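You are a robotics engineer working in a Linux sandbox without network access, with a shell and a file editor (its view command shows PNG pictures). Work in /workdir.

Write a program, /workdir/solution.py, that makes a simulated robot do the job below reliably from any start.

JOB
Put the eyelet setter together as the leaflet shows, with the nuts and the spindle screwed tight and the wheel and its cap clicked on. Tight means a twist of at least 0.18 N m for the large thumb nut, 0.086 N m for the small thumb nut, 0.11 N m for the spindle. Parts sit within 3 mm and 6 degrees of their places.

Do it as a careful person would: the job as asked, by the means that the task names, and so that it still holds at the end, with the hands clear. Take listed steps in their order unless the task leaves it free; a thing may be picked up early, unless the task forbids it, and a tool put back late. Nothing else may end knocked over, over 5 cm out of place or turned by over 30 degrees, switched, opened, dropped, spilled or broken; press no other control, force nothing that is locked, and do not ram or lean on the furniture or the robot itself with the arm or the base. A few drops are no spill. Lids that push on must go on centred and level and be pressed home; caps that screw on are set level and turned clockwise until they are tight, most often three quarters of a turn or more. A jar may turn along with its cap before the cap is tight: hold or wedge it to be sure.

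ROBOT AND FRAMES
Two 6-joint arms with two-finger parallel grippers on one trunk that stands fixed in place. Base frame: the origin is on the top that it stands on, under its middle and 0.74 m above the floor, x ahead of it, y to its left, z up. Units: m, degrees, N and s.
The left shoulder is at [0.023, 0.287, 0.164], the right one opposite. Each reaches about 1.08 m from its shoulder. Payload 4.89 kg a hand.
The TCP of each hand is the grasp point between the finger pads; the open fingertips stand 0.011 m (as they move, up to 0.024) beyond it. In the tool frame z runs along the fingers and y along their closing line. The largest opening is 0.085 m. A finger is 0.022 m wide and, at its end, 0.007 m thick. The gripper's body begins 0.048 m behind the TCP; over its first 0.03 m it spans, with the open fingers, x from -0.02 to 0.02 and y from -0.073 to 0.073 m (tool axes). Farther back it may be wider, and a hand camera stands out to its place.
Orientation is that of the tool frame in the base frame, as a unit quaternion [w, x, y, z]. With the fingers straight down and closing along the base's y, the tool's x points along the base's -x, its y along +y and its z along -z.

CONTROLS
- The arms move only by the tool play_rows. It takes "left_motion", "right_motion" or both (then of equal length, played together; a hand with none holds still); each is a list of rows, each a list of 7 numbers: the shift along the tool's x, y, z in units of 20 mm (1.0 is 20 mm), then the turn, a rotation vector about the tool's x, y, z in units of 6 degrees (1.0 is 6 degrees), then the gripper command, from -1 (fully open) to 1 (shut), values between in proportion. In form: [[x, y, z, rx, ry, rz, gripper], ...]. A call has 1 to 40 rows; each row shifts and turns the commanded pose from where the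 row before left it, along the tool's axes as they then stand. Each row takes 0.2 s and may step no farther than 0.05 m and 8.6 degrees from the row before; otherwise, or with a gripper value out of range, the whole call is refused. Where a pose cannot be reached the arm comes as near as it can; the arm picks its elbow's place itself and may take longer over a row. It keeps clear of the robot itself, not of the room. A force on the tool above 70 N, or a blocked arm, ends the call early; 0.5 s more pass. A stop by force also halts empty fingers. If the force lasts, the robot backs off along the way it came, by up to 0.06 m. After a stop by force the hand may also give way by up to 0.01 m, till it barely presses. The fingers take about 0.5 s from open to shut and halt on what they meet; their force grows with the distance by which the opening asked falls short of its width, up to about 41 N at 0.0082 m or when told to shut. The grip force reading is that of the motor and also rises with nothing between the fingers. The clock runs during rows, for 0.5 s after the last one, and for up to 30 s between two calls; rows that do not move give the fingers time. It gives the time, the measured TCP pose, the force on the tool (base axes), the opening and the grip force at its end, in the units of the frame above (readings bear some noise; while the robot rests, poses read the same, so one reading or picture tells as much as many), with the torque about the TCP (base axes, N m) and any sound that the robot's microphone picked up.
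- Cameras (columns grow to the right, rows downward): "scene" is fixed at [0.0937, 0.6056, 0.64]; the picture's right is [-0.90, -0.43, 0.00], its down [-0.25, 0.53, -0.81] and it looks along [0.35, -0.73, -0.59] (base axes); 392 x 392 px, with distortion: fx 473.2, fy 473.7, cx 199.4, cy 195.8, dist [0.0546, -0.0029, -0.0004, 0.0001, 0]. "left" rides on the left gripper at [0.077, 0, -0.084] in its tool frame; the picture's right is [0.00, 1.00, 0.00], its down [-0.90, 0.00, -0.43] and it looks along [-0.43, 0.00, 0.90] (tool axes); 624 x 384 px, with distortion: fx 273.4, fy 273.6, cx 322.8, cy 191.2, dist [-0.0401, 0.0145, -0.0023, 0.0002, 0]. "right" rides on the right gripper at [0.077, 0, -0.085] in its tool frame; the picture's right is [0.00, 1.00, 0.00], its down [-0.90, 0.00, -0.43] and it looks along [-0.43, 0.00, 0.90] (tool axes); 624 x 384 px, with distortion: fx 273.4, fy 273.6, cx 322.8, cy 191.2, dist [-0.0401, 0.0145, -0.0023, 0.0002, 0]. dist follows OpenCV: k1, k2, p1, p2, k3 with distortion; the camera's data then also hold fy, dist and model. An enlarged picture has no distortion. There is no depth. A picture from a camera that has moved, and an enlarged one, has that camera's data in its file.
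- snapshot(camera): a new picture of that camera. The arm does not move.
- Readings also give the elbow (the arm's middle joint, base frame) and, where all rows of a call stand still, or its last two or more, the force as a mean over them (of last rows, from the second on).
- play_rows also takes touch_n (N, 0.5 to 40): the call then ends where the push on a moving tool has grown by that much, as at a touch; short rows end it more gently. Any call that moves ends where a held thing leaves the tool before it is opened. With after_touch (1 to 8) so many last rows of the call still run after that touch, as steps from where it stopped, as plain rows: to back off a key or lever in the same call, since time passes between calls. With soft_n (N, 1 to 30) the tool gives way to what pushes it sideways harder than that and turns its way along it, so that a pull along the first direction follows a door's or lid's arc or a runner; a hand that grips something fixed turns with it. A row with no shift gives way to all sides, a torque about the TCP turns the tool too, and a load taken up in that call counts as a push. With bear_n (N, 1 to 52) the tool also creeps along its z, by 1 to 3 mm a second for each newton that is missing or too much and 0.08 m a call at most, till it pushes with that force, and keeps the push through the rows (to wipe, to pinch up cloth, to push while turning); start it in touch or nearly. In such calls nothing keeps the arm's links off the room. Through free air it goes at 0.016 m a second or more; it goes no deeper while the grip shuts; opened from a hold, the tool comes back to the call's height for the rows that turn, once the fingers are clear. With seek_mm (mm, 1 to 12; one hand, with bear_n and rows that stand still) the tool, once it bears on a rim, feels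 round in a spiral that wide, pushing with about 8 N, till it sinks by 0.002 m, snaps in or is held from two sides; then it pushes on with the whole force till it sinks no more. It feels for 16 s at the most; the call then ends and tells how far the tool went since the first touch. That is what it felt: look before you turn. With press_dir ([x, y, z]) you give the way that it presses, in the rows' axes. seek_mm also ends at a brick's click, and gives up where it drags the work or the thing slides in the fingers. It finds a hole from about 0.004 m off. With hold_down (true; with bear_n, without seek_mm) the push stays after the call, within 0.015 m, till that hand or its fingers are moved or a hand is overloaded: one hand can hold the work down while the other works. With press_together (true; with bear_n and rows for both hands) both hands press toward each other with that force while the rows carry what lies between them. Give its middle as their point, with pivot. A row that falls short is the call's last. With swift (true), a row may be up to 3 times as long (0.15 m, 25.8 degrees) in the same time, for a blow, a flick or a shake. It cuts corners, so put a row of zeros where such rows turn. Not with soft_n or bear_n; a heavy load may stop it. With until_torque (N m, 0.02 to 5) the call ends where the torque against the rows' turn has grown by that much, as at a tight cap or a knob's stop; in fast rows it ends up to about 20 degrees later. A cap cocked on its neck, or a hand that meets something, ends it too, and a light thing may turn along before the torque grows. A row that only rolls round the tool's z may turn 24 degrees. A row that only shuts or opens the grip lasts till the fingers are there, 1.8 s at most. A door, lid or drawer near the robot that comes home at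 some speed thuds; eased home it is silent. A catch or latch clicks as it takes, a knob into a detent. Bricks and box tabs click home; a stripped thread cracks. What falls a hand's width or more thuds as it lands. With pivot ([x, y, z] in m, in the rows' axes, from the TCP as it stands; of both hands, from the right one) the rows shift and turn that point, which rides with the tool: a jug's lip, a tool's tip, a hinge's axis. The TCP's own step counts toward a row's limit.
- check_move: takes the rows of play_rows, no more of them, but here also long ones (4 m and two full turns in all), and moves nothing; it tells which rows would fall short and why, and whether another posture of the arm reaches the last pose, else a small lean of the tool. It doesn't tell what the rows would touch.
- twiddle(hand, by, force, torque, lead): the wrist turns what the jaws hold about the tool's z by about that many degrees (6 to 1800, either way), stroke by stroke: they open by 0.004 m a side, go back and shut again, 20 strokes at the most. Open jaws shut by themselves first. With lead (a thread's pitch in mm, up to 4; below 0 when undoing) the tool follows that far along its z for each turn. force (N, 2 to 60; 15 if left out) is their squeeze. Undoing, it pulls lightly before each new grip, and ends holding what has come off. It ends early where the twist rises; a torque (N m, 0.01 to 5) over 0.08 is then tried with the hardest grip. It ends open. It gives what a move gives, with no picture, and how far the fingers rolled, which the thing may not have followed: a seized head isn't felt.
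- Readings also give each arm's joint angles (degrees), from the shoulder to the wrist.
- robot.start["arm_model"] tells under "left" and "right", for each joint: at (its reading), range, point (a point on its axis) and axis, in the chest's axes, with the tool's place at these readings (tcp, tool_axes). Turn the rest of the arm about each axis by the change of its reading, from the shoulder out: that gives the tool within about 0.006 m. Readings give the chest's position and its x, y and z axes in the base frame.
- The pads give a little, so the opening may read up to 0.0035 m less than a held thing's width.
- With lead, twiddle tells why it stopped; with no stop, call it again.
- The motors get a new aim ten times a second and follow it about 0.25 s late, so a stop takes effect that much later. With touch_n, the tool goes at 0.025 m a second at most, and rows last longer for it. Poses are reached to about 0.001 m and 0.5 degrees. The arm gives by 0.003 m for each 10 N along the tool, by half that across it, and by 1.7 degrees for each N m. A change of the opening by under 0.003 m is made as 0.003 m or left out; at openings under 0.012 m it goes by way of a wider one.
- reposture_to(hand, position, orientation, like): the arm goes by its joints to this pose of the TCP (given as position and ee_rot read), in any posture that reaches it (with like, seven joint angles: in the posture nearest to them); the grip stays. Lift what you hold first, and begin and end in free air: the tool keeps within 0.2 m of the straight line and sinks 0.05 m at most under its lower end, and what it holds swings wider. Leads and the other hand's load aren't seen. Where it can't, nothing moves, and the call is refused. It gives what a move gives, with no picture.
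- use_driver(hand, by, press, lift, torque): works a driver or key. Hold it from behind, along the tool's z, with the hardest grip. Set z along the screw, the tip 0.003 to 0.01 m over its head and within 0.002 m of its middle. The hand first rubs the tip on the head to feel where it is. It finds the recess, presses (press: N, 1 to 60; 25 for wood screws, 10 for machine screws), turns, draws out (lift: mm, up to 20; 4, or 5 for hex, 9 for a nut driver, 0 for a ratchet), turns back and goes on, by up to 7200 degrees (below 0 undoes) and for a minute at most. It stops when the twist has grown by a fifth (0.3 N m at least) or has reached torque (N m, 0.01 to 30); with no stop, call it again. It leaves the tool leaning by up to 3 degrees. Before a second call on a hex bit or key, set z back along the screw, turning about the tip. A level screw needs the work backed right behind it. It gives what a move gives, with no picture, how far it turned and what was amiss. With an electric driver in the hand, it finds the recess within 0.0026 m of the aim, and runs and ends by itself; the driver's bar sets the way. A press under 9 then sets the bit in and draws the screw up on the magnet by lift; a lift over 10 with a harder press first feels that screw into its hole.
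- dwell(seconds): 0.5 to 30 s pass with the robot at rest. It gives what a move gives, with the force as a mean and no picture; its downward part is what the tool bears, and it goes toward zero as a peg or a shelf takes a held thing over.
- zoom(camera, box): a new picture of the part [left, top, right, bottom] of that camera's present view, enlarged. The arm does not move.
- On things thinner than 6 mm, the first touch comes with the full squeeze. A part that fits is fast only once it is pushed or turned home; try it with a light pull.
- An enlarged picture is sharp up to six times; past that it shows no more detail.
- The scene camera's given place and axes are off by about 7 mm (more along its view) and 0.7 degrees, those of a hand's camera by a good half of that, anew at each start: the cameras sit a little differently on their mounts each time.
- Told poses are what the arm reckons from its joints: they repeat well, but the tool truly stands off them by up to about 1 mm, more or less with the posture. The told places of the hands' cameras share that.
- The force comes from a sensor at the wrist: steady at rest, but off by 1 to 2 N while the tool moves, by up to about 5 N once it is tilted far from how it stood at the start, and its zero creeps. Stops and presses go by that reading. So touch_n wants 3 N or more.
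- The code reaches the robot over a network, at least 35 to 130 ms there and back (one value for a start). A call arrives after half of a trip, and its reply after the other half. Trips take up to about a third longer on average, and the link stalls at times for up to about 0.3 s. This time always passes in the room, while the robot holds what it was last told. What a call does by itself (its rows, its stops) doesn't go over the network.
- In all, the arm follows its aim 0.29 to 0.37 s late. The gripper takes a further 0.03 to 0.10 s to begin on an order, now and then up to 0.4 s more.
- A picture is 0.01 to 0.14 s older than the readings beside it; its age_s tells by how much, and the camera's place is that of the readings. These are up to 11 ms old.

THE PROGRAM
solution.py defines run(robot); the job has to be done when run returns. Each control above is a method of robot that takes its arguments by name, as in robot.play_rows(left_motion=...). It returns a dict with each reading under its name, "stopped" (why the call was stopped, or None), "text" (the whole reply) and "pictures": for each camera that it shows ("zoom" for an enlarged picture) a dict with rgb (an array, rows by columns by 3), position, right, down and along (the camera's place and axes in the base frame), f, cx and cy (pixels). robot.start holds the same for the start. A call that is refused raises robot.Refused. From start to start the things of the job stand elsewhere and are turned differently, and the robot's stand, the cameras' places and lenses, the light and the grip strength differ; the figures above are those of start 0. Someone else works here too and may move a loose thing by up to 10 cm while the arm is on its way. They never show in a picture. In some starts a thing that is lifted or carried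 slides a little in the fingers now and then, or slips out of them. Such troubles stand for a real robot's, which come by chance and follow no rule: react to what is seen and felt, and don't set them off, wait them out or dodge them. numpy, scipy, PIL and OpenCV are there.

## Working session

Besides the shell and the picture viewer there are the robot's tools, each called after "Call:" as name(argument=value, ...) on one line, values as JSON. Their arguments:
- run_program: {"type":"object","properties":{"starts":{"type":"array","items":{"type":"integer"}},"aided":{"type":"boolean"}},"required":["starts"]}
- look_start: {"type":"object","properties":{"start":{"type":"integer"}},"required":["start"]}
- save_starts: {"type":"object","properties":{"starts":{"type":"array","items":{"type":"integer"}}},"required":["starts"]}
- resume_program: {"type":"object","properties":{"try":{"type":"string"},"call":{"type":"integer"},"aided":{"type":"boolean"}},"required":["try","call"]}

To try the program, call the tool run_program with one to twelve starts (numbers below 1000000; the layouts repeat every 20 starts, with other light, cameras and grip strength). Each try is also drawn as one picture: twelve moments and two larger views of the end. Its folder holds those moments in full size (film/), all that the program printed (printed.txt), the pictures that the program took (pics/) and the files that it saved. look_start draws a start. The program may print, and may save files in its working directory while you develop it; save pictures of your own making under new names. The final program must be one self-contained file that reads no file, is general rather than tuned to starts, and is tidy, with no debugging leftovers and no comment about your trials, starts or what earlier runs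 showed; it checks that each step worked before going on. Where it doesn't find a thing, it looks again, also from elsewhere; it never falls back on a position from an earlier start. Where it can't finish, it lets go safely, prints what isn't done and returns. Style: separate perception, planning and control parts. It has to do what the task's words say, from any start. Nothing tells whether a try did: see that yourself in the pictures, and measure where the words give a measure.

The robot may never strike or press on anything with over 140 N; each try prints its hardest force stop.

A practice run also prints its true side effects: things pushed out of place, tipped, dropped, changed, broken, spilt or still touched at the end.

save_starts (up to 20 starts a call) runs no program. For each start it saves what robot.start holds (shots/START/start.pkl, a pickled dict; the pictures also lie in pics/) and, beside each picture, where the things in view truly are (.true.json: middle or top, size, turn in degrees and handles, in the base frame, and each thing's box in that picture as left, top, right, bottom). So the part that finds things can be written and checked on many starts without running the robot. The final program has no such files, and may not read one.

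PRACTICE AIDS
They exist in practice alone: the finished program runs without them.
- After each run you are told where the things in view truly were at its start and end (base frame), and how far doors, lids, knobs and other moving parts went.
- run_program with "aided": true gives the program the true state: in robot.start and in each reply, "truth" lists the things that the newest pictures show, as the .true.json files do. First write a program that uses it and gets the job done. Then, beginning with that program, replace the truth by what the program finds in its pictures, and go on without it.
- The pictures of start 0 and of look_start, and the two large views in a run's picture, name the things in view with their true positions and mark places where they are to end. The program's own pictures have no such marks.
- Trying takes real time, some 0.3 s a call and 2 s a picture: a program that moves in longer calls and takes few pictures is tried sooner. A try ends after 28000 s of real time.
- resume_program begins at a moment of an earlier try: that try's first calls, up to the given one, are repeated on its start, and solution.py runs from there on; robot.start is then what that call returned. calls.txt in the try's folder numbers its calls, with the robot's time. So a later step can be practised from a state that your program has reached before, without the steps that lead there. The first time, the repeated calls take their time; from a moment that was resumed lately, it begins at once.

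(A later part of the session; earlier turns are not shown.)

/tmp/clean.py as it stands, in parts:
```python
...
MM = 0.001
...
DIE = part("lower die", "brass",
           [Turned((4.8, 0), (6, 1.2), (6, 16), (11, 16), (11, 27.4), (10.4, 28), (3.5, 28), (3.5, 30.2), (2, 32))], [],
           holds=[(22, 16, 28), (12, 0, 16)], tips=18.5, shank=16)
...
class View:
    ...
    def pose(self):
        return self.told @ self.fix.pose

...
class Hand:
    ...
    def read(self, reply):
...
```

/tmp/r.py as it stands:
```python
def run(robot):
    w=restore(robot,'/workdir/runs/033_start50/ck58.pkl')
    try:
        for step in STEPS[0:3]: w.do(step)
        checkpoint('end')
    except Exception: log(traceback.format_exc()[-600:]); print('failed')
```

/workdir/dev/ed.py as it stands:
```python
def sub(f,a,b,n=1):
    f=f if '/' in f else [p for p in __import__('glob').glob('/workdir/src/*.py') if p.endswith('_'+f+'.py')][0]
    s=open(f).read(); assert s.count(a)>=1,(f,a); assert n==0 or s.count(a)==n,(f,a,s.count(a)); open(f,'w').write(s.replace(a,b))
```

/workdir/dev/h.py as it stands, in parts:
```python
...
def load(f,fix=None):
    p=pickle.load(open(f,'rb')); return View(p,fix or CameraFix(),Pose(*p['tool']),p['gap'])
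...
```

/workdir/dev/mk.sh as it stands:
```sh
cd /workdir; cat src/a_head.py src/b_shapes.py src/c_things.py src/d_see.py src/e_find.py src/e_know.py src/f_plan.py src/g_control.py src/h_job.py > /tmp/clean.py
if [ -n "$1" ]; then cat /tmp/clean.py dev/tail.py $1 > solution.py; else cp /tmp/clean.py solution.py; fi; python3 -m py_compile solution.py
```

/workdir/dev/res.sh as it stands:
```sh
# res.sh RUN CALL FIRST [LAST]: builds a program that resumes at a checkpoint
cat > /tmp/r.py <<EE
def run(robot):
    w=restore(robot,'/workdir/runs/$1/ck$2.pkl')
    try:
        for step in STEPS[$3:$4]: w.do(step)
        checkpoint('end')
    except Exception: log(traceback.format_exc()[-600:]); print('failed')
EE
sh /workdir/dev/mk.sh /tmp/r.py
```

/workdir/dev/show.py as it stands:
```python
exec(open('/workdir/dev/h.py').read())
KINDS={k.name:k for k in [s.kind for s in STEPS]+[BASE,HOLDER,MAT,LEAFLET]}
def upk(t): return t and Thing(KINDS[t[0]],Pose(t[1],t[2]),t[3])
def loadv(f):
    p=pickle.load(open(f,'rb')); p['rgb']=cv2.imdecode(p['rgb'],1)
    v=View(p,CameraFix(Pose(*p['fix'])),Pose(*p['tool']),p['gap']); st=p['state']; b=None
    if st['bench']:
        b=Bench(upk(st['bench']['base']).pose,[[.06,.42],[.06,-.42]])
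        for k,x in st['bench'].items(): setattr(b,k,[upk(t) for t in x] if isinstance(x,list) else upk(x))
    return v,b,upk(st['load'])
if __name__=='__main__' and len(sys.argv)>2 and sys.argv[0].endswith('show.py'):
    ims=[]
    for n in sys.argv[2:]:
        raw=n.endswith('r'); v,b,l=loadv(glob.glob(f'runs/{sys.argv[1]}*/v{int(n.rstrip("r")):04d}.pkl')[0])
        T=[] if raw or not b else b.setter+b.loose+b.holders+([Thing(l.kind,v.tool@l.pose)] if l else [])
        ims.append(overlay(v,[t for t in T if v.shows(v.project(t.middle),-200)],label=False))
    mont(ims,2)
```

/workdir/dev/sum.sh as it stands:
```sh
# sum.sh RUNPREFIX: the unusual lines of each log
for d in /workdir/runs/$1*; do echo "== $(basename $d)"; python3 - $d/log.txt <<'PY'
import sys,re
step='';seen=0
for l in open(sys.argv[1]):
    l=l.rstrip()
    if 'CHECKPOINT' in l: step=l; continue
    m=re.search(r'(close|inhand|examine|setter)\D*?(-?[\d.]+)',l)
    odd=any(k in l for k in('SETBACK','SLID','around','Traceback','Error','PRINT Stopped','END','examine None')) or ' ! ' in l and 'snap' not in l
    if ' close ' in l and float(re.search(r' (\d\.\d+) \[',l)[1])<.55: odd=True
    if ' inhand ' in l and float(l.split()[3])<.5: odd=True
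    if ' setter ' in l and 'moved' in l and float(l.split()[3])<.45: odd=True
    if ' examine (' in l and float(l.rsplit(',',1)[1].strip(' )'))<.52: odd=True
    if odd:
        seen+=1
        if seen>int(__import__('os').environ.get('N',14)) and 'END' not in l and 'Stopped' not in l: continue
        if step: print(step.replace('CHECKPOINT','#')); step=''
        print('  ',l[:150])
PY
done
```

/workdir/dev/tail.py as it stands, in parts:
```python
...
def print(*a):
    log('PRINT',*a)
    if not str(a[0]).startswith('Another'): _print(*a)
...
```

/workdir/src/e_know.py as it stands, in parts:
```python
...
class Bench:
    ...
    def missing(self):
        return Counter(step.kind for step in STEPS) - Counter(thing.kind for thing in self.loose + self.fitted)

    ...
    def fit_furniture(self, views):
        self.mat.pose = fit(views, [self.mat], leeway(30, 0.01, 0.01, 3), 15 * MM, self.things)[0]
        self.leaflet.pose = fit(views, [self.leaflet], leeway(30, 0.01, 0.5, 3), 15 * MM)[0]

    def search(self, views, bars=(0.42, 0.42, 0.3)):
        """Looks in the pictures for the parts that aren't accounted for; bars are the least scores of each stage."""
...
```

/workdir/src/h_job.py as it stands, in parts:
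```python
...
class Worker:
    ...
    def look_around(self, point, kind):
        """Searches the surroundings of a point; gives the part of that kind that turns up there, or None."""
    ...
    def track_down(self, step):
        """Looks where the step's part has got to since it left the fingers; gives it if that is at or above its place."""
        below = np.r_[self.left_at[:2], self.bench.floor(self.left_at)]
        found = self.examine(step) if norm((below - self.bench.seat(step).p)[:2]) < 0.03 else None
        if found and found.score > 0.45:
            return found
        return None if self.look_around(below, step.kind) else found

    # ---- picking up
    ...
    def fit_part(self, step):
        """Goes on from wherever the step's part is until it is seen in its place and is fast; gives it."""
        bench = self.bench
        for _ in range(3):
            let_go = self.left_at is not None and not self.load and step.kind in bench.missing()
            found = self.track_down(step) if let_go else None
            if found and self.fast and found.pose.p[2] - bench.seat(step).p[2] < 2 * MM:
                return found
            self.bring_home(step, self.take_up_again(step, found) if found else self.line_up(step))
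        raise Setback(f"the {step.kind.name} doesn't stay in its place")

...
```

```bash
cd /workdir && python3 - <<'E'
import pickle,numpy as np
d=pickle.load(open('runs/033_start50/ck58.pkl','rb'))
for t in d['bench']['loose']: print(t[0],np.round(t[1]*1000),round(t[3],2))
E
head -12 runs/033_start50/log.txt | cut -c1-400
```

```text
small thumb nut [375. 294.   9.] 0.64
return spring [243.  35.   9.] 0.81
return spring [414. 293.   9.] 0.89
ram plate [259. 224.   9.] 0.71
buffer [ 284. -125.    9.] 0.67
buffer [ 328. -110.    9.] 0.71
top punch [445. -47.   9.] 0.65
yoke [ 256. -279.    9.] 0.85
large thumb nut [62. 97.  0.] 0.7
large thumb nut [243. -95.   9.] 0.6
spindle [ 346. -261.   22.] 0.67
hand wheel [251. 317.   9.] 0.68
hub cap [ 456. -232.    9.] 0.58
lower die [430. 145.  21.] 0.74
lower die [430. 145.  21.] 0.74
cloth fence [126. -18.   9.] 0.76
[12 17] SETBACK the pictures of the base don't agree
[12 17] PRINT Another attempt, since the pictures of the base don't agree.
[25 35] calib [329.5  10.8   9. ] t0.0 y-0 0.57 [1.4 5.9 0.3] t0.6 y-0
[46 59] calib [330.3   9.7   9. ] t0.0 y0 0.63 [-2.1 -4.2 -2.7] t0.6 y-0
[58 66] search: missing [] holders 3 new [('nut', 0.64, 0), ('spring', 0.81, 0), ('spring', 0.89, 0), ('plate', 0.71, 0), ('buffer', 0.67, 0), ('buffer', 0.71, 0), ('punch', 0.65, 0), ('yoke', 0.85, 0), ('nut', 0.7, 0), ('nut', 0.6, 0), ('spindle', 0.67, 90), ('wheel', 0.68, 0), ('cap', 0.58, 0), ('die', 0.74, 0), ('die', 0.74, 0), ('fence', 0.76, 90)]
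[58 66] CHECKPOINT 0 cloth fence
[61 79]  close cloth fence 0.77 [125.9 -17.9   8.7] t89.5 y100 moved [ 0.21  0.06 -0.01]
[63 79]    cannot reach
[64 79]    cannot reach
[66 79]    cannot reach
[70 89]   feel False r [-186.1  -24.2   11.6] aim[0.4 0.  0.1] roll142 F[-0.9  2.4 -0.1] T[-0.3  -0.14  0.14] gap81.2/0.0
[73 92]  picked r [-186.   -24.2   31.1] aim[0.3 0.  0.5] roll142 F[-1.   2.5 -0.8] T[-0.32 -0.11  0.12] gap72.0/40.4 lean 31.31
```

```bash
cd /workdir && export OMP_NUM_THREADS=1 && diff <(sed -n '/def best_explanation/,/def right_way/p;/    def search/,/def move_setter/p' dev/src_033/e_know.py) <(sed -n '/def best_explanation/,/def right_way/p;/    def search/,/def move_setter/p' src/e_know.py); cat > /tmp/t.py <<'E'
exec(open('/workdir/dev/show.py').read())
fs=sorted(int(f[-8:-4]) for f in glob.glob('runs/033_start50/v*.pkl')); print(fs[:34])
ns=[n for n in fs if 25<n<=58 and not 36<n<=46]
print(ns)
L=[loadv('runs/033_start50/v%04d.pkl'%n) for n in ns]; views=[l[0] for l in L]; b=L[-1][1]
_be=best_explanation
def best_explanation(c,w,l):
    r=_be(c,w,l); print('wanted',{k.name:n for k,n in w.items()}.get('lower die'),[(np.round(t.middle/MM),round(t.score,2)) for t in c if t.kind is DIE],'->',[t.kind.name for t in r if t.kind is DIE]); return r
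b.fit_furniture(views); b.search(views)
print([np.round(h.pose.p/MM) for h in b.holders])
E
python3 /tmp/t.py
```

```text
3d2
<     candidates = [thing for thing in candidates if thing.score > least]
21c20
<         searches = [Search(view, self, self.things) for view in views]
---
>         searches = [Search(view, self) for view in views]
29,30c28
<             self.adopt(best_explanation(candidates, wanted, least), searches)
<             wanted = self.missing()
---
>             self.adopt(candidates, wanted, least, searches)
32,34c30,31
<                            for kind in wanted if kind.shank for holder in self.holders if stage == 0]
<             candidates = [thing for thing in candidates if thing.kind in wanted and not any(map(thing.overlaps, self.things))]
<             self.adopt(best_explanation(candidates, wanted, least), searches)
---
>                            for kind in self.missing() if kind.shank for holder in self.holders if stage == 0]
>             self.adopt(candidates, self.missing(), least, searches)
38,39c35,38
<     def adopt(self, things, searches):
<         for thing in things:
---
>     def adopt(self, candidates, wanted, least, searches):
>         possible = [thing for thing in candidates
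>                     if thing.kind in wanted and thing.score > least and not any(map(thing.overlaps, self.things))]
>         for thing in best_explanation(possible, wanted, least):
[3, 4, 6, 8, 10, 12, 16, 17, 19, 21, 23, 25, 28, 29, 32, 33, 36, 37, 40, 42, 44, 46, 49, 50, 53, 54, 57, 58, 61, 72, 78, 84, 89, 94]
[28, 29, 32, 33, 36, 49, 50, 53, 54, 57, 58]
wanted 1 [(array([433., 145.,  25.]), 0.46), (array([434., 153.,  25.]), 0.47)] -> []
wanted 1 [(array([430., 145.,  37.]), 0.74)] -> ['lower die']
wanted None [] -> []
wanted None [] -> []
[array([ 430., -195.,    9.]), array([ 430., -125.,    9.]), array([430., 144.,   9.])]
```

```bash
cd /workdir && export OMP_NUM_THREADS=1 && python3 - <<'E'
exec(open('/workdir/dev/ed.py').read())
sub('job','''            let_go = self.left_at is not None and not self.load and step.kind in bench.missing()
            found = self.track_down(step) if let_go else None
''','''            found = self.track_down(step) if self.left_at is not None and not self.load else None
''')
sub('job','''        return None if self.look_around(below, step.kind) else found
''','''        elsewhere = step.kind not in self.bench.missing() or self.look_around(below, step.kind)
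        return None if elsewhere else found
''')
E
sh dev/res.sh 033_start55 384 9 10; grep -n "" runs/033_start55/log.txt | sed -n '/CHECKPOINT 9/,+12p' | cut -c1-170
```

```text
152:[384 585] CHECKPOINT 9 yoke
153:[387 588]  close yoke 0.88 [ 260.  -254.2    9. ] t0.3 y3 moved [1.83 0.59 0.01]
154:[391 593]   feel False r [ -66.8 -215.8   26. ] aim[-0.7  0.4  0.2] roll-6 F[ 1.   0.1 -0.3] T[-0.01  0.15  0.01] gap43.2/0.0
155:[394 596]  picked r [ -67.6 -216.    46.3] aim[ 0.1  0.5 -0.1] roll-6 F[ 0.8 -0.5 -5.2] T[ 0.08  0.13 -0.01] gap34.0/45.1 lean 0.23
156:[396 599]  setter 0.57 moved [-0.21 -0.34] -0.06
157:[398 600]  inhand 0.84 was 0.82 prior off [ 0.21  0.46 -0.  ]
158:[401 606]   feel True r [-11.5   0.2 135.8] aim[-0.5  0.2  0. ] roll50 F[ 1.1  0.  -3.6] T[0.06 0.08 0.06] gap34.0/44.9
159:[402 607]   nudge r [-11.5   0.1 135.8] aim[-0.5  0.3 -2.4] roll51 F[ 0.3 -0.7  1.8] T[-0.01  0.13  0.09] gap34.0/44.4
160:[403 609]   nudge r [-11.5   0.2 135.8] aim[-0.5  0.2  0. ] roll50 F[ 1.2  0.2 -3.7] T[-0.02  0.15  0.07] gap34.0/44.5
161:[404 610]   feel True r [-11.5   0.2 135.8] aim[-0.5  0.2  0. ] roll50 F[ 1.3  0.  -3.6] T[0.06 0.13 0.07] gap34.0/45.3
162:[405 612]   nudge r [-11.5   0.2 135.7] aim[-0.5  0.2 -3.9] roll51 F[ 1.4 -3.5  5.9] T[0.27 0.11 0.07] gap34.0/45.4
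163:[406 613]   nudge r [-11.5   0.2 135.8] aim[-0.3 -0.4  0. ] roll50 F[ 2.1  3.9 -4.2] T[0.   0.11 0.05] gap34.0/44.2
164:[407 614]   feel True r [-11.5   0.2 135.8] aim[-0.3 -0.4  0. ] roll50 F[ 1.1  0.  -3.3] T[0.21 0.1  0.  ] gap34.0/45.1
```

Call:
resume_program(try="033_start55", call=384)

```text
start 55: the program ran to its end; ended at 629 s after 38 calls; force stops 0; side effects: none; picture: runs/039_start55/film.png
truly, at the start (base frame, m): lower die middle [0.43, 0.095, 0.037], turned -90.0 degrees; cloth fence middle [0.17, 0.002, 0.016], turned -173.0 degrees; return spring middle [0.503, 0.212, 0.029], turned -53.0 degrees; buffer middle [0.147, 0.204, 0.011], turned -93.0 degrees; return spring middle [0.337, -0.33, 0.029], turned 136.0 degrees; buffer middle [0.24, -0.129, 0.015], turned 60.0 degrees; ram plate middle [0.263, 0.157, 0.016], turned -14.0 degrees; top punch middle [0.242, -0.331, 0.028], turned -152.0 degrees; yoke middle [0.26, -0.255, 0.016], turned 3.0 degrees; large thumb nut middle [0.175, 0.08, 0.016], turned -26.0 degrees; large thumb nut middle [0.215, -0.175, 0.016], turned 90.0 degrees; small thumb nut middle [0.456, 0.271, 0.016], turned 31.0 degrees; spindle middle [0.39, -0.191, 0.022], turned -11.0 degrees; hand wheel middle [0.304, 0.239, 0.02], turned 170.0 degrees; hub cap middle [0.294, -0.181, 0.015], turned -86.0 degrees; leaflet middle [0.584, -0.04, 0.142], turned -90.0 degrees
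truly, at the end (base frame, m): lower die middle [0.318, -0.04, 0.031], turned -105.0 degrees; cloth fence middle [0.366, -0.04, 0.038], turned -90.0 degrees; return spring middle [0.318, -0.088, 0.051], turned -78.0 degrees; ram plate middle [0.318, -0.039, 0.078], turned -90.0 degrees; top punch middle [0.318, -0.039, 0.078], turned -108.0 degrees; yoke middle [0.318, -0.04, 0.113], turned 90.0 degrees; large thumb nut middle [0.175, 0.08, 0.016], turned -26.0 degrees; large thumb nut middle [0.215, -0.175, 0.016], turned 90.0 degrees; small thumb nut middle [0.366, -0.06, 0.052], turned -77.0 degrees; spindle middle [0.388, -0.201, 0.022], turned -101.0 degrees; hand wheel middle [0.304, 0.239, 0.02], turned 170.0 degrees; hub cap middle [0.294, -0.181, 0.015], turned -86.0 degrees; setter base middle [0.33, -0.04, 0.071], turned -90.0 degrees; blue project board middle [0.42, -0.04, 0.019], turned -90.0 degrees; leaflet middle [0.584, -0.04, 0.142], turned -90.0 degrees
```

```bash
cd /workdir && cut -c1-160 runs/039_start55/log.txt; sh dev/mk.sh dev/none.py; cp -r src dev/src_040
```

```text
[384 585] CHECKPOINT 9 yoke
[388 588]  close yoke 0.88 [ 260.1 -254.2    9. ] t0.3 y3 moved [1.88 0.52 0.01]
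[393 593]   feel False r [ -66.8 -215.4   25.9] aim[-0.6 -0.1  0.3] roll-6 F[ 1.   0.1 -0.4] T[-0.01  0.16  0.01] gap54.3/0.1
[395 595]  jaws 0.82 off [0.88 0.46 0.  ]
[396 596]  picked r [ -67.4 -215.3   46.2] aim[-0.  -0.2 -0. ] roll-6 F[ 0.9  0.2 -5.7] T[-0.02  0.13 -0.01] gap34.0/44.9 lean 0.23
[399 600]  setter 0.55 moved [-0.25 -0.46] -0.05
[401 601]  inhand 0.66
[403 608]   feel True r [-11.5  -0.2 139.1] aim[-0.4  0.3  0. ] roll51 F[ 0.  -0.7 -3.5] T[ 0.16 -0.05  0.06] gap34.0/45.0
[404 608]  inhand 0.62 SLID [0.15 2.11 0.  ]
[406 612]   feel True r [-11.3  -0.1 138.9] aim[-0.6  0.3  0. ] roll51 F[ 0.2 -0.8 -3.9] T[0.11 0.03 0.01] gap34.0/44.6
[407 612]  inhand 0.61
[415 621]   round True calls 8 r [-10.6   0.  137.3] aim[0.4 0.2 0. ] roll51 F[ 0.6  1.4 -5.2] T[0.04 0.12 0.  ] gap34.0/44.5
[416 626]   feel True r [-10.9   0.  125.1] aim[0.3 0.  0. ] roll51 F[ 0.6 -0.2 -3.7] T[0.11 0.1  0.02] gap34.0/44.5
[422 629]  setter 0.68 moved [0.6  0.04] 0.06
[422 629]  examine (array([-0.1, -0.4, -0. ]), 0.73)
[422 629] CHECKPOINT end
```

Call:
run_program(starts=[64,65,66,67,68,69])

```text
start 64: the program ran to its end; ended at 1012 s after 632 calls; force stops 0; side effects: none; picture: runs/040_start64/film.png
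truly, at the start (base frame, m): lower die middle [0.48, 0.095, 0.037], turned -90.0 degrees; cloth fence middle [0.274, -0.006, 0.016], turned -93.0 degrees; buffer middle [0.434, -0.152, 0.015], turned 167.0 degrees; return spring middle [0.51, -0.024, 0.029], turned 136.0 degrees; ram plate middle [0.363, 0.226, 0.016], turned -96.0 degrees; top punch middle [0.512, -0.096, 0.028], turned -115.0 degrees; yoke middle [0.292, -0.3, 0.016], turned -159.0 degrees; spindle middle [0.486, 0.024, 0.022], turned 150.0 degrees; hand wheel middle [0.45, 0.249, 0.02], turned -93.0 degrees; hub cap middle [0.504, -0.139, 0.015], turned 99.0 degrees; leaflet middle [0.634, -0.04, 0.142], turned -90.0 degrees; blue project board middle [0.47, -0.04, 0.019], turned -90.0 degrees; setter base middle [0.38, -0.04, 0.071], turned -90.0 degrees
truly, at the end (base frame, m): lower die middle [0.368, -0.04, 0.031], turned -105.0 degrees; cloth fence middle [0.416, -0.04, 0.038], turned -90.0 degrees; return spring middle [0.367, -0.088, 0.051], turned 20.0 degrees; buffer middle [0.367, -0.088, 0.091], turned 72.0 degrees; return spring middle [0.369, 0.008, 0.051], turned 154.0 degrees; ram plate middle [0.367, -0.04, 0.078], turned -90.0 degrees; top punch middle [0.368, -0.04, 0.078], turned -100.0 degrees; yoke middle [0.368, -0.04, 0.113], turned -90.0 degrees; large thumb nut middle [0.368, -0.088, 0.127], turned 124.0 degrees; large thumb nut middle [0.368, 0.008, 0.127], turned -46.0 degrees; small thumb nut middle [0.416, -0.06, 0.052], turned -2.0 degrees; spindle middle [0.368, -0.04, 0.126], turned -135.0 degrees; hand wheel middle [0.368, -0.04, 0.151], turned -138.0 degrees; hub cap middle [0.368, -0.04, 0.162], turned 84.0 degrees
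The eyelet setter is put together.

start 65: the program ran to its end; ended at 1125 s after 719 calls; force stops 0; side effects: none; picture: runs/040_start65/film.png
truly, at the start (base frame, m): lower die middle [0.48, 0.145, 0.037], turned -90.0 degrees; cloth fence middle [0.26, -0.029, 0.016], turned 88.0 degrees; return spring middle [0.456, -0.112, 0.029], turned -12.0 degrees; buffer middle [0.289, 0.131, 0.015], turned 162.0 degrees; return spring middle [0.377, -0.106, 0.029], turned -70.0 degrees; buffer middle [0.335, -0.125, 0.015], turned -90.0 degrees; ram plate middle [0.344, 0.254, 0.016], turned -33.0 degrees; top punch middle [0.4, -0.235, 0.028], turned -112.0 degrees; yoke middle [0.31, -0.205, 0.016], turned 3.0 degrees; large thumb nut middle [0.216, 0.237, 0.016], turned 176.0 degrees; large thumb nut middle [0.265, -0.125, 0.016], turned 90.0 degrees; small thumb nut middle [0.498, 0.327, 0.016], turned -69.0 degrees; spindle middle [0.287, -0.275, 0.022], turned 51.0 degrees; hand wheel middle [0.581, 0.28, 0.02], turned 30.0 degrees; hub cap middle [0.364, -0.303, 0.015], turned -68.0 degrees; leaflet middle [0.634, 0.01, 0.142], turned -90.0 degrees
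truly, at the end (base frame, m): lower die middle [0.369, 0.01, 0.031], turned -120.0 degrees; cloth fence middle [0.417, 0.01, 0.038], turned -90.0 degrees; return spring middle [0.369, -0.039, 0.051], turned 48.0 degrees; ram plate middle [0.369, 0.01, 0.078], turned -90.0 degrees; yoke middle [0.369, 0.01, 0.113], turned 90.0 degrees; large thumb nut middle [0.369, -0.038, 0.127], turned -74.0 degrees; large thumb nut middle [0.369, 0.058, 0.127], turned -105.0 degrees; small thumb nut middle [0.417, -0.01, 0.052], turned 4.0 degrees; hand wheel middle [0.369, 0.01, 0.151], turned 31.0 degrees; hub cap middle [0.369, 0.01, 0.162], turned -23.0 degrees
The eyelet setter is put together.

start 66: the program ran to its end; ended at 1129 s after 1070 calls; force stops 0; side effects: none; picture: runs/040_start66/film.png
truly, at the start (base frame, m): lower die middle [0.48, 0.245, 0.037], turned -90.0 degrees; cloth fence middle [0.217, 0.078, 0.016], turned -85.0 degrees; return spring middle [0.465, 0.029, 0.029], turned -128.0 degrees; buffer middle [0.487, 0.395, 0.015], turned 72.0 degrees; return spring middle [0.404, -0.149, 0.029], turned 59.0 degrees; buffer middle [0.285, 0.04, 0.015], turned 143.0 degrees; ram plate middle [0.303, 0.376, 0.016], turned 63.0 degrees; top punch middle [0.415, -0.067, 0.028], turned -26.0 degrees; yoke middle [0.347, -0.176, 0.016], turned -88.0 degrees; large thumb nut middle [0.154, 0.211, 0.007], turned 5.0 degrees; large thumb nut middle [0.265, -0.025, 0.016], turned 90.0 degrees; small thumb nut middle [0.319, 0.255, 0.016], turned -122.0 degrees; spindle middle [0.451, -0.033, 0.022], turned -40.0 degrees; hand wheel middle [0.561, 0.388, 0.02], turned -90.0 degrees; hub cap middle [0.503, -0.137, 0.015],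 turned -35.0 degrees; leaflet middle [0.634, 0.11, 0.142], turned -90.0 degrees
truly, at the end (base frame, m): lower die middle [0.369, 0.11, 0.031], turned -135.0 degrees; cloth fence middle [0.417, 0.11, 0.038], turned -90.0 degrees; return spring middle [0.368, 0.158, 0.051], turned -98.0 degrees; buffer middle [0.369, 0.161, 0.13], turned 11.0 degrees; return spring middle [0.368, 0.062, 0.051], turned 88.0 degrees; buffer middle [0.369, 0.158, 0.091], turned 156.0 degrees; ram plate middle [0.369, 0.11, 0.078], turned -90.0 degrees; top punch middle [0.415, -0.067, 0.028], turned -26.0 degrees; yoke middle [0.347, -0.176, 0.016], turned -88.0 degrees; large thumb nut middle [0.154, 0.211, 0.007], turned 5.0 degrees; large thumb nut middle [0.265, -0.025, 0.016], turned 90.0 degrees; spindle middle [0.444, -0.041, 0.022], turned -130.0 degrees; hand wheel middle [0.561, 0.388, 0.02], turned -90.0 degrees; hub cap middle [0.503, -0.137, 0.015], turned -36.0 degrees
Stopped, since no buffer is to be seen. Not fitted: buffer, top punch, yoke, large thumb nut, large thumb nut, spindle, hand wheel, hub cap.

start 67: the program ran to its end; ended at 1266 s after 824 calls; force stops 0; side effects: none; picture: runs/040_start67/film.png
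truly, at the start (base frame, m): lower die middle [0.48, 0.195, 0.037], turned -90.0 degrees; cloth fence middle [0.222, 0.012, 0.016], turned -106.0 degrees; return spring middle [0.224, 0.316, 0.029], turned 3.0 degrees; buffer middle [0.292, 0.22, 0.015], turned 47.0 degrees; return spring middle [0.491, -0.001, 0.029], turned 104.0 degrees; buffer middle [0.29, 0.006, 0.015], turned 45.0 degrees; ram plate middle [0.411, 0.34, 0.016], turned 99.0 degrees; top punch middle [0.491, -0.193, 0.028], turned -148.0 degrees; yoke middle [0.3, -0.184, 0.016], turned -19.0 degrees; large thumb nut middle [0.162, 0.26, 0.007], turned -163.0 degrees; large thumb nut middle [0.265, -0.075, 0.016], turned 90.0 degrees; small thumb nut middle [0.31, 0.319, 0.016], turned 83.0 degrees; spindle middle [0.44, -0.229, 0.022], turned 67.0 degrees; hand wheel middle [0.508, 0.324, 0.02], turned 49.0 degrees; hub cap middle [0.42, -0.057, 0.015], turned -66.0 degrees; leaflet middle [0.634, 0.06, 0.142], turned -90.0 degrees
truly, at the end (base frame, m): lower die middle [0.368, 0.061, 0.031], turned -121.0 degrees; cloth fence middle [0.416, 0.061, 0.038], turned -90.0 degrees; buffer middle [0.368, 0.013, 0.091], turned 39.0 degrees; return spring middle [0.367, 0.108, 0.051], turned 96.0 degrees; buffer middle [0.369, 0.109, 0.091], turned 29.0 degrees; ram plate middle [0.369, 0.061, 0.078], turned -90.0 degrees; yoke middle [0.368, 0.061, 0.113], turned 90.0 degrees; large thumb nut middle [0.368, 0.013, 0.127], turned 71.0 degrees; large thumb nut middle [0.368, 0.109, 0.127], turned -115.0 degrees; small thumb nut middle [0.416, 0.041, 0.052], turned 147.0 degrees; hand wheel middle [0.368, 0.061, 0.151], turned 18.0 degrees; hub cap middle [0.368, 0.061, 0.162], turned -19.0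 degrees
The eyelet setter is put together.

start 68: the program ran to its end; ended at 1135 s after 719 calls; force stops 0; side effects: none; picture: runs/040_start68/film.png
truly, at the start (base frame, m): lower die middle [0.48, 0.095, 0.037], turned -90.0 degrees; cloth fence middle [0.237, -0.085, 0.016], turned -1.0 degrees; return spring middle [0.291, 0.019, 0.029], turned -63.0 degrees; buffer middle [0.574, 0.238, 0.015], turned 91.0 degrees; return spring middle [0.476, -0.202, 0.029], turned 109.0 degrees; buffer middle [0.323, -0.152, 0.015], turned 109.0 degrees; ram plate middle [0.354, 0.272, 0.016], turned -94.0 degrees; top punch middle [0.534, -0.306, 0.028], turned -42.0 degrees; yoke middle [0.326, -0.265, 0.016], turned 172.0 degrees; large thumb nut middle [0.126, 0.123, 0.007], turned 175.0 degrees; large thumb nut middle [0.265, -0.175, 0.016], turned 90.0 degrees; small thumb nut middle [0.327, 0.124, 0.016], turned 50.0 degrees; spindle middle [0.306, -0.323, 0.022], turned 73.0 degrees; hand wheel middle [0.428, 0.253, 0.02], turned -147.0 degrees; hub cap middle [0.487, -0.283, 0.015], turned -163.0 degrees; leaflet middle [0.634, -0.04, 0.142], turned -90.0 degrees
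truly, at the end (base frame, m): lower die middle [0.368, -0.04, 0.031], turned -105.0 degrees; cloth fence middle [0.416, -0.04, 0.038], turned -90.0 degrees; return spring middle [0.368, 0.008, 0.051], turned -61.0 degrees; buffer middle [0.368, -0.088, 0.091], turned 76.0 degrees; return spring middle [0.367, -0.088, 0.051], turned 63.0 degrees; ram plate middle [0.368, -0.04, 0.078], turned 90.0 degrees; yoke middle [0.368, -0.039, 0.113], turned -90.0 degrees; large thumb nut middle [0.368, -0.088, 0.127], turned -26.0 degrees; large thumb nut middle [0.368, 0.008, 0.127], turned -109.0 degrees; small thumb nut middle [0.416, -0.06, 0.052], turned -28.0 degrees; hand wheel middle [0.368, -0.039, 0.151], turned 168.0 degrees; hub cap middle [0.368, -0.039, 0.162], turned -58.0 degrees
The eyelet setter is put together.

start 69: the program ran to its end; ended at 1393 s after 992 calls; force stops 0; side effects: none; picture: runs/040_start69/film.png
truly, at the start (base frame, m): lower die middle [0.43, 0.095, 0.037], turned -90.0 degrees; cloth fence middle [0.197, -0.005, 0.016], turned -31.0 degrees; return spring middle [0.358, 0.272, 0.029], turned -136.0 degrees; buffer middle [0.447, 0.148, 0.015], turned -82.0 degrees; return spring middle [0.399, -0.334, 0.029], turned -179.0 degrees; buffer middle [0.26, -0.17, 0.015], turned 28.0 degrees; ram plate middle [0.192, 0.234, 0.016], turned 34.0 degrees; top punch middle [0.457, -0.18, 0.028], turned -63.0 degrees; yoke middle [0.278, -0.296, 0.016], turned -33.0 degrees; large thumb nut middle [0.096, 0.061, 0.007], turned -72.0 degrees; large thumb nut middle [0.215, -0.175, 0.016], turned 90.0 degrees; small thumb nut middle [0.334, 0.099, 0.016], turned -141.0 degrees; spindle middle [0.52,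 -0.285, 0.022], turned -152.0 degrees; hand wheel middle [0.433, 0.222, 0.02], turned 161.0 degrees; hub cap middle [0.451, -0.31, 0.015], turned -89.0 degrees; leaflet middle [0.584, -0.04, 0.142], turned -90.0 degrees
truly, at the end (base frame, m): lower die middle [0.318, -0.041, 0.031], turned -107.0 degrees; cloth fence middle [0.366, -0.04, 0.038], turned -90.0 degrees; return spring middle [0.317, -0.088, 0.051], turned -147.0 degrees; buffer middle [0.318, -0.088, 0.091], turned -158.0 degrees; ram plate middle [0.318, -0.04, 0.078], turned -90.0 degrees; yoke middle [0.318, -0.04, 0.113], turned 90.0 degrees; large thumb nut middle [0.318, -0.088, 0.127], turned 34.0 degrees; large thumb nut middle [0.318, 0.008, 0.127], turned -105.0 degrees; small thumb nut middle [0.366, -0.06, 0.052], turned 156.0 degrees; hand wheel middle [0.318, -0.04, 0.151], turned 130.0 degrees; hub cap middle [0.318, -0.04, 0.162], turned -14.0 degrees
The eyelet setter is put together.
```

```bash
cd /workdir; N=30 sh dev/sum.sh 040
```

```text
== 040_start64
   [2 3]    ! play_rows None {'head pan, tilt': [-5.5, 60.5]}
   [4 5]    ! play_rows None {'head pan, tilt': [-5.5, 60.5]}
   [8 9]    ! play_rows None {'head pan, tilt': [-5.5, 60.5]}
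   [11 12]    ! play_rows None {'head pan, tilt': [-5.5, 60.5]}
   [14 15]    ! play_rows None {'head pan, tilt': [-5.5, 60.5]}
   [17 18]    ! play_rows None {'head pan, tilt': [-5.5, 60.5]}
   [21 22]    ! play_rows None {'head pan, tilt': [-5.5, 60.5]}
   [26 24]    ! play_rows None {'head pan, tilt': [-5.5, 60.5]}
   [31 26]    ! play_rows None {'head pan, tilt': [-5.5, 60.5]}
   [35 29]    ! play_rows None {'head pan, tilt': [-5.5, 60.5]}
   [37 33]    ! play_rows None {'head pan, tilt': [-5.5, 60.5]}
   [40 36]    ! play_rows None {'head pan, tilt': [-5.5, 60.5]}
   [43 39]    ! play_rows None {'head pan, tilt': [-5.5, 60.5]}
   [46 42]    ! play_rows None {'head pan, tilt': [-5.5, 60.5]}
   [50 46]    ! play_rows None {'head pan, tilt': [-5.5, 60.5]}
   [55 48]    ! play_rows None {'head pan, tilt': [-5.5, 60.5]}
   [60 50]    ! play_rows None {'head pan, tilt': [-5.5, 60.5]}
[62 50] # 0 cloth fence
   [65 67]    ! play_rows None {'head pan, tilt': [-5.5, 60.5]}
   [68 69]    ! play_rows None {'head pan, tilt': [-5.5, 60.5]}
   [70 70]    ! play_rows None {'head pan, tilt': [-5.5, 60.5]}
   [71 73]    ! play_rows None {'head pan, tilt': [-5.5, 60.5]}
   [72 74]    ! play_rows None {'head pan, tilt': [-5.5, 60.5]}
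   [74 75]    ! play_rows None {'head pan, tilt': [-5.5, 60.5]}
   [76 78]    ! play_rows None {'head pan, tilt': [-5.5, 60.5]}
   [78 79]    ! play_rows None {'head pan, tilt': [-5.5, 60.5]}
   [80 82]    ! play_rows None {'head pan, tilt': [-5.5, 60.5]}
   [81 91]    ! play_rows stopped in row 38 (right hand): the force on the tool changed by as much as was asked; the commanded pose now lies on the row's
   [82 92]    ! play_rows None {'head pan, tilt': [-5.5, 60.5]}
   [83 93]    ! play_rows None {'head pan, tilt': [-5.5, 60.5]}
   [86 95]    ! play_rows None {'head pan, tilt': [-5.5, 60.5]}
[597 967] # 14 hub cap
   [632 1012] END
== 040_start65
[511 807] # 12 spindle
   [517 816]  close spindle 0.28 [ 305.9 -254.2   21.9] t90.0 y-130 moved [-0.44 -1.15 -0.  ]
   [529 825]  around ('[ 296.3 -247.1   22.2] t90.4 y-34', 0.7)
[683 1079] # 14 hub cap
   [719 1125] END
== 040_start66
[89 106] # 1 lower die
   [106 123]  inhand 0.49
[236 360] # 5 ram plate
   [255 384]  inhand 0.47
   [259 396]  inhand 0.36
[268 413] # 6 buffer
   [288 436]  inhand 0.36 SLID [ 1.45 -2.38 -2.4 ]
   [291 440]  inhand 0.45 SLID [ 3.5  -4.98  7.4 ]
   [294 445]  inhand 0.37 SLID [ 3.05 -4.25 11.2 ]
   [297 448]  inhand 0.4 SLID [ 3.05 -4.25 12.2 ]
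   [305 459]  inhand 0.46 SLID [ 3.8  -4.91 14.2 ]
   [308 462]  inhand 0.4
   [327 484]  inhand 0.44 SLID [ 4.15 -5.24 15.6 ]
   [346 507]  inhand 0.41
   [363 527] SETBACK the buffer doesn't go into its place
   [367 536] SETBACK the hand can't fit the buffer as it holds it
   [371 542] SETBACK the buffer lies out of reach
   [395 571]  inhand 0.34 SLID [ 3.35 -5.82  1.6 ]
   [398 574]  inhand 0.31
   [398 574] SETBACK the buffer slipped from the fingers
   [458 645]  inhand 0.52 SLID [ 0.05 -2.38  0.4 ]
   [461 648]  inhand 0.5 SLID [ 0.25 -3.1   0.4 ]
   [478 669] SETBACK the buffer doesn't go into its place
   [484 674]  inhand 0.27 SLID [ 0.25 -3.76  0.4 ]
   [484 674] SETBACK the buffer slipped from the fingers
   [490 680]  setter 0.42 moved [-0.08 -0.02] -0.01
[490 680] # 7 buffer
   [554 725] SETBACK no buffer is to be seen
   [620 776] SETBACK no buffer is to be seen
   [686 824] SETBACK no buffer is to be seen
   [726 865]  close buffer 0.0 [403.7 156.8  41.4] t85.7 y152 moved [0. 0. 0.]
   [738 875]  around None
   [802 919] SETBACK no buffer is to be seen
   [868 969] SETBACK no buffer is to be seen
   [1066 1119] PRINT Stopped, since no buffer is to be seen. Not fitted: buffer, top punch, yoke, large thumb nut, large thumb nut, spindle, hand wheel, 
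   [1070 1129] END
== 040_start67
[62 54] # 0 cloth fence
   [82 97]  inhand 0.68 SLID [0.6  0.99 0.6 ]
[117 142] # 2 small thumb nut
   [134 161]  inhand 0.77 SLID [-0.45  0.07 -0.2 ]
[190 303] # 3 return spring
   [204 318]    ! play_rows stopped in row 8 (left hand): the held thing left the tool; the commanded pose is now the measured one {'heard': 'thud'}
   [204 318] SETBACK the return spring slipped from the fingers
   [218 331]  around ('[465.5  24.1   9.1] t0.7 y-5', 0.68)
[244 365] # 4 return spring
   [248 369]  close return spring 0.47 [222.5 316.    8.9] t0.2 y1 moved [ 0.66 -2.5  -0.  ]
   [261 379]  around ('[223.5 318.7   9. ] t0.7 y2', 0.62)
[357 514] # 7 buffer
   [368 525] SETBACK the buffer wasn't where the jaws closed
   [374 530]  close buffer 0.0 [292.5 221.4   9. ] t0.1 y-0 moved [1.31 1.55 0.  ]
   [386 539]  around ('[280.7 133.1   9.1] t0.6 y-5', 0.78)
[438 606] # 9 yoke
   [455 625]  inhand 0.7 SLID [0.1  3.87 0.  ]
[489 670] # 10 large thumb nut
   [506 690]  inhand 0.74 SLID [0.   1.32 0.  ]
   [511 695]  inhand 0.7 SLID [0.45 3.7  0.4 ]
[618 942] # 12 spindle
   [624 952]  close spindle 0.33 [ 449.5 -202.1   21.9] t90.0 y-112 moved [1.04 0.73 0.  ]
   [636 961]  around ('[ 460.2 -206.3   22. ] t90.2 y84', 0.74)
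   [647 974]    ! play_rows stopped in row 9 (right hand): the held thing left the tool; the commanded pose is now the measured one {}
   [647 974] SETBACK the spindle slipped from the fingers
   [661 986]  around ('[ 390.3 -185.6   21.7] t90.2 y-98', 0.67)
[784 1212] # 14 hub cap
   [803 1237]  inhand 0.65 SLID [ 0.   -1.45  0.6 ]
   [824 1266] END
== 040_start68
[251 363] # 5 ram plate
   [270 387]  inhand 0.6 SLID [0.25 1.32 0.  ]
[339 489] # 8 top punch
   [358 512]  inhand 0.57 SLID [ 0.2   2.24 -0.6 ]
[371 528] # 9 yoke
   [386 544]  setter 0.4 moved [-0.24 -0.06] -0.06
[464 701] # 11 large thumb nut
   [483 727]  inhand 0.5 SLID [0.2  2.24 0.2 ]
[518 824] # 12 spindle
   [524 833]  close spindle 0.33 [ 296.7 -356.6   21.9] t90.1 y-107 moved [-1.66 -4.79  0.01]
   [536 841]  around ('[ 304.8 -292.8   22.1] t90.1 y-13', 0.71)
[680 1084] # 14 hub cap
   [699 1107]  inhand 0.43
   [702 1112]  inhand 0.45
   [719 1135] END
== 040_start69
[87 96] # 1 lower die
   [106 119]  inhand 0.64 SLID [ 0.4   2.38 -0.2 ]
[193 285] # 3 return spring
   [207 302]    ! play_rows stopped in row 2 (right hand): the held thing left the tool; the commanded pose is now the measured one {}
   [207 302] SETBACK the return spring slipped from the fingers
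   [221 313]  around ('[ 397.3 -335.     6.9] t0.2 y3', 0.83)
[247 346] # 4 return spring
   [260 362] SETBACK the return spring wasn't where the jaws closed
   [266 366]  close return spring 0.19 [359.3 269.1   8.9] t0.0 y-0 moved [ 0.92 -1.47  0.  ]
   [278 374]  around ('[281.5 235.9  19.6] t91.7 y-171', 0.6)
   [282 379]  close return spring 0.4 [281.5 236.4  19.6] t91.7 y-173 moved [ 0.27  0.05 -0.  ]
   [294 387]  around None
   [332 424]  close return spring 0.45 [314.  249.7  17.6] t86.9 y-155 moved [-0.41  0.38 -0.01]
   [344 433]  around ('[278.3 233.   14.3] t84.5 y-9', 0.53)
   [365 467]  close return spring 0.28 [299.4 158.    9. ] t0.0 y2 moved [-0.41 -0.91  0.  ]
   [377 475]  around ('[294.6 157.7   9.4] t1.4 y5', 0.72)
   [387 488]    ! play_rows stopped in row 8 (right hand): the held thing left the tool; the commanded pose is now the measured one {'heard': 'thud'}
   [387 488] SETBACK the return spring slipped from the fingers
   [401 502]  around ('[264.9  78.7  14.5] t84.3 y36', 0.59)
   [407 513]  close return spring 0.46 [265.9  76.8  14.5] t84.3 y39 moved [ 0.31 -0.98 -0.  ]
   [419 521]  around ('[263.3  78.2  15.3] t85.8 y93', 0.5)
   [438 549]  close return spring 0.47 [236.7 117.6   9. ] t0.0 y1 moved [-3.   -1.53 -0.  ]
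   [450 557]  around ('[236.7 118.    9. ] t3.4 y-4', 0.58)
   [458 567]    ! play_rows stopped in row 2 (left hand): the held thing left the tool; the commanded pose is now the measured one {}
   [458 567] SETBACK the return spring slipped from the fingers
   [472 578]  around ('[238.7 119.6   7.3] t1.7 y0', 0.57)
[548 680] # 6 buffer
   [570 709]  inhand 0.27 SLID [ 1.45 -2.38  1.6 ]
   [570 709] SETBACK the buffer slipped from the fingers
[576 714] # 7 buffer
   [588 730]    ! play_rows stopped in row 1 (left hand): the held thing left the tool; the commanded pose is now the measured one {}
   [598 744]  inhand 0.3 SLID [ 2.05 -3.44 10.4 ]
   [598 744] SETBACK the buffer slipped from the fingers
[604 749] # 8 top punch
   [623 772]  inhand 0.43
[721 945] # 11 large thumb nut
   [735 965]    ! play_rows stopped in row 2 (left hand): the held thing left the tool; the commanded pose is now the measured one {}
[957 1348] # 14 hub cap
   [992 1393] END
```

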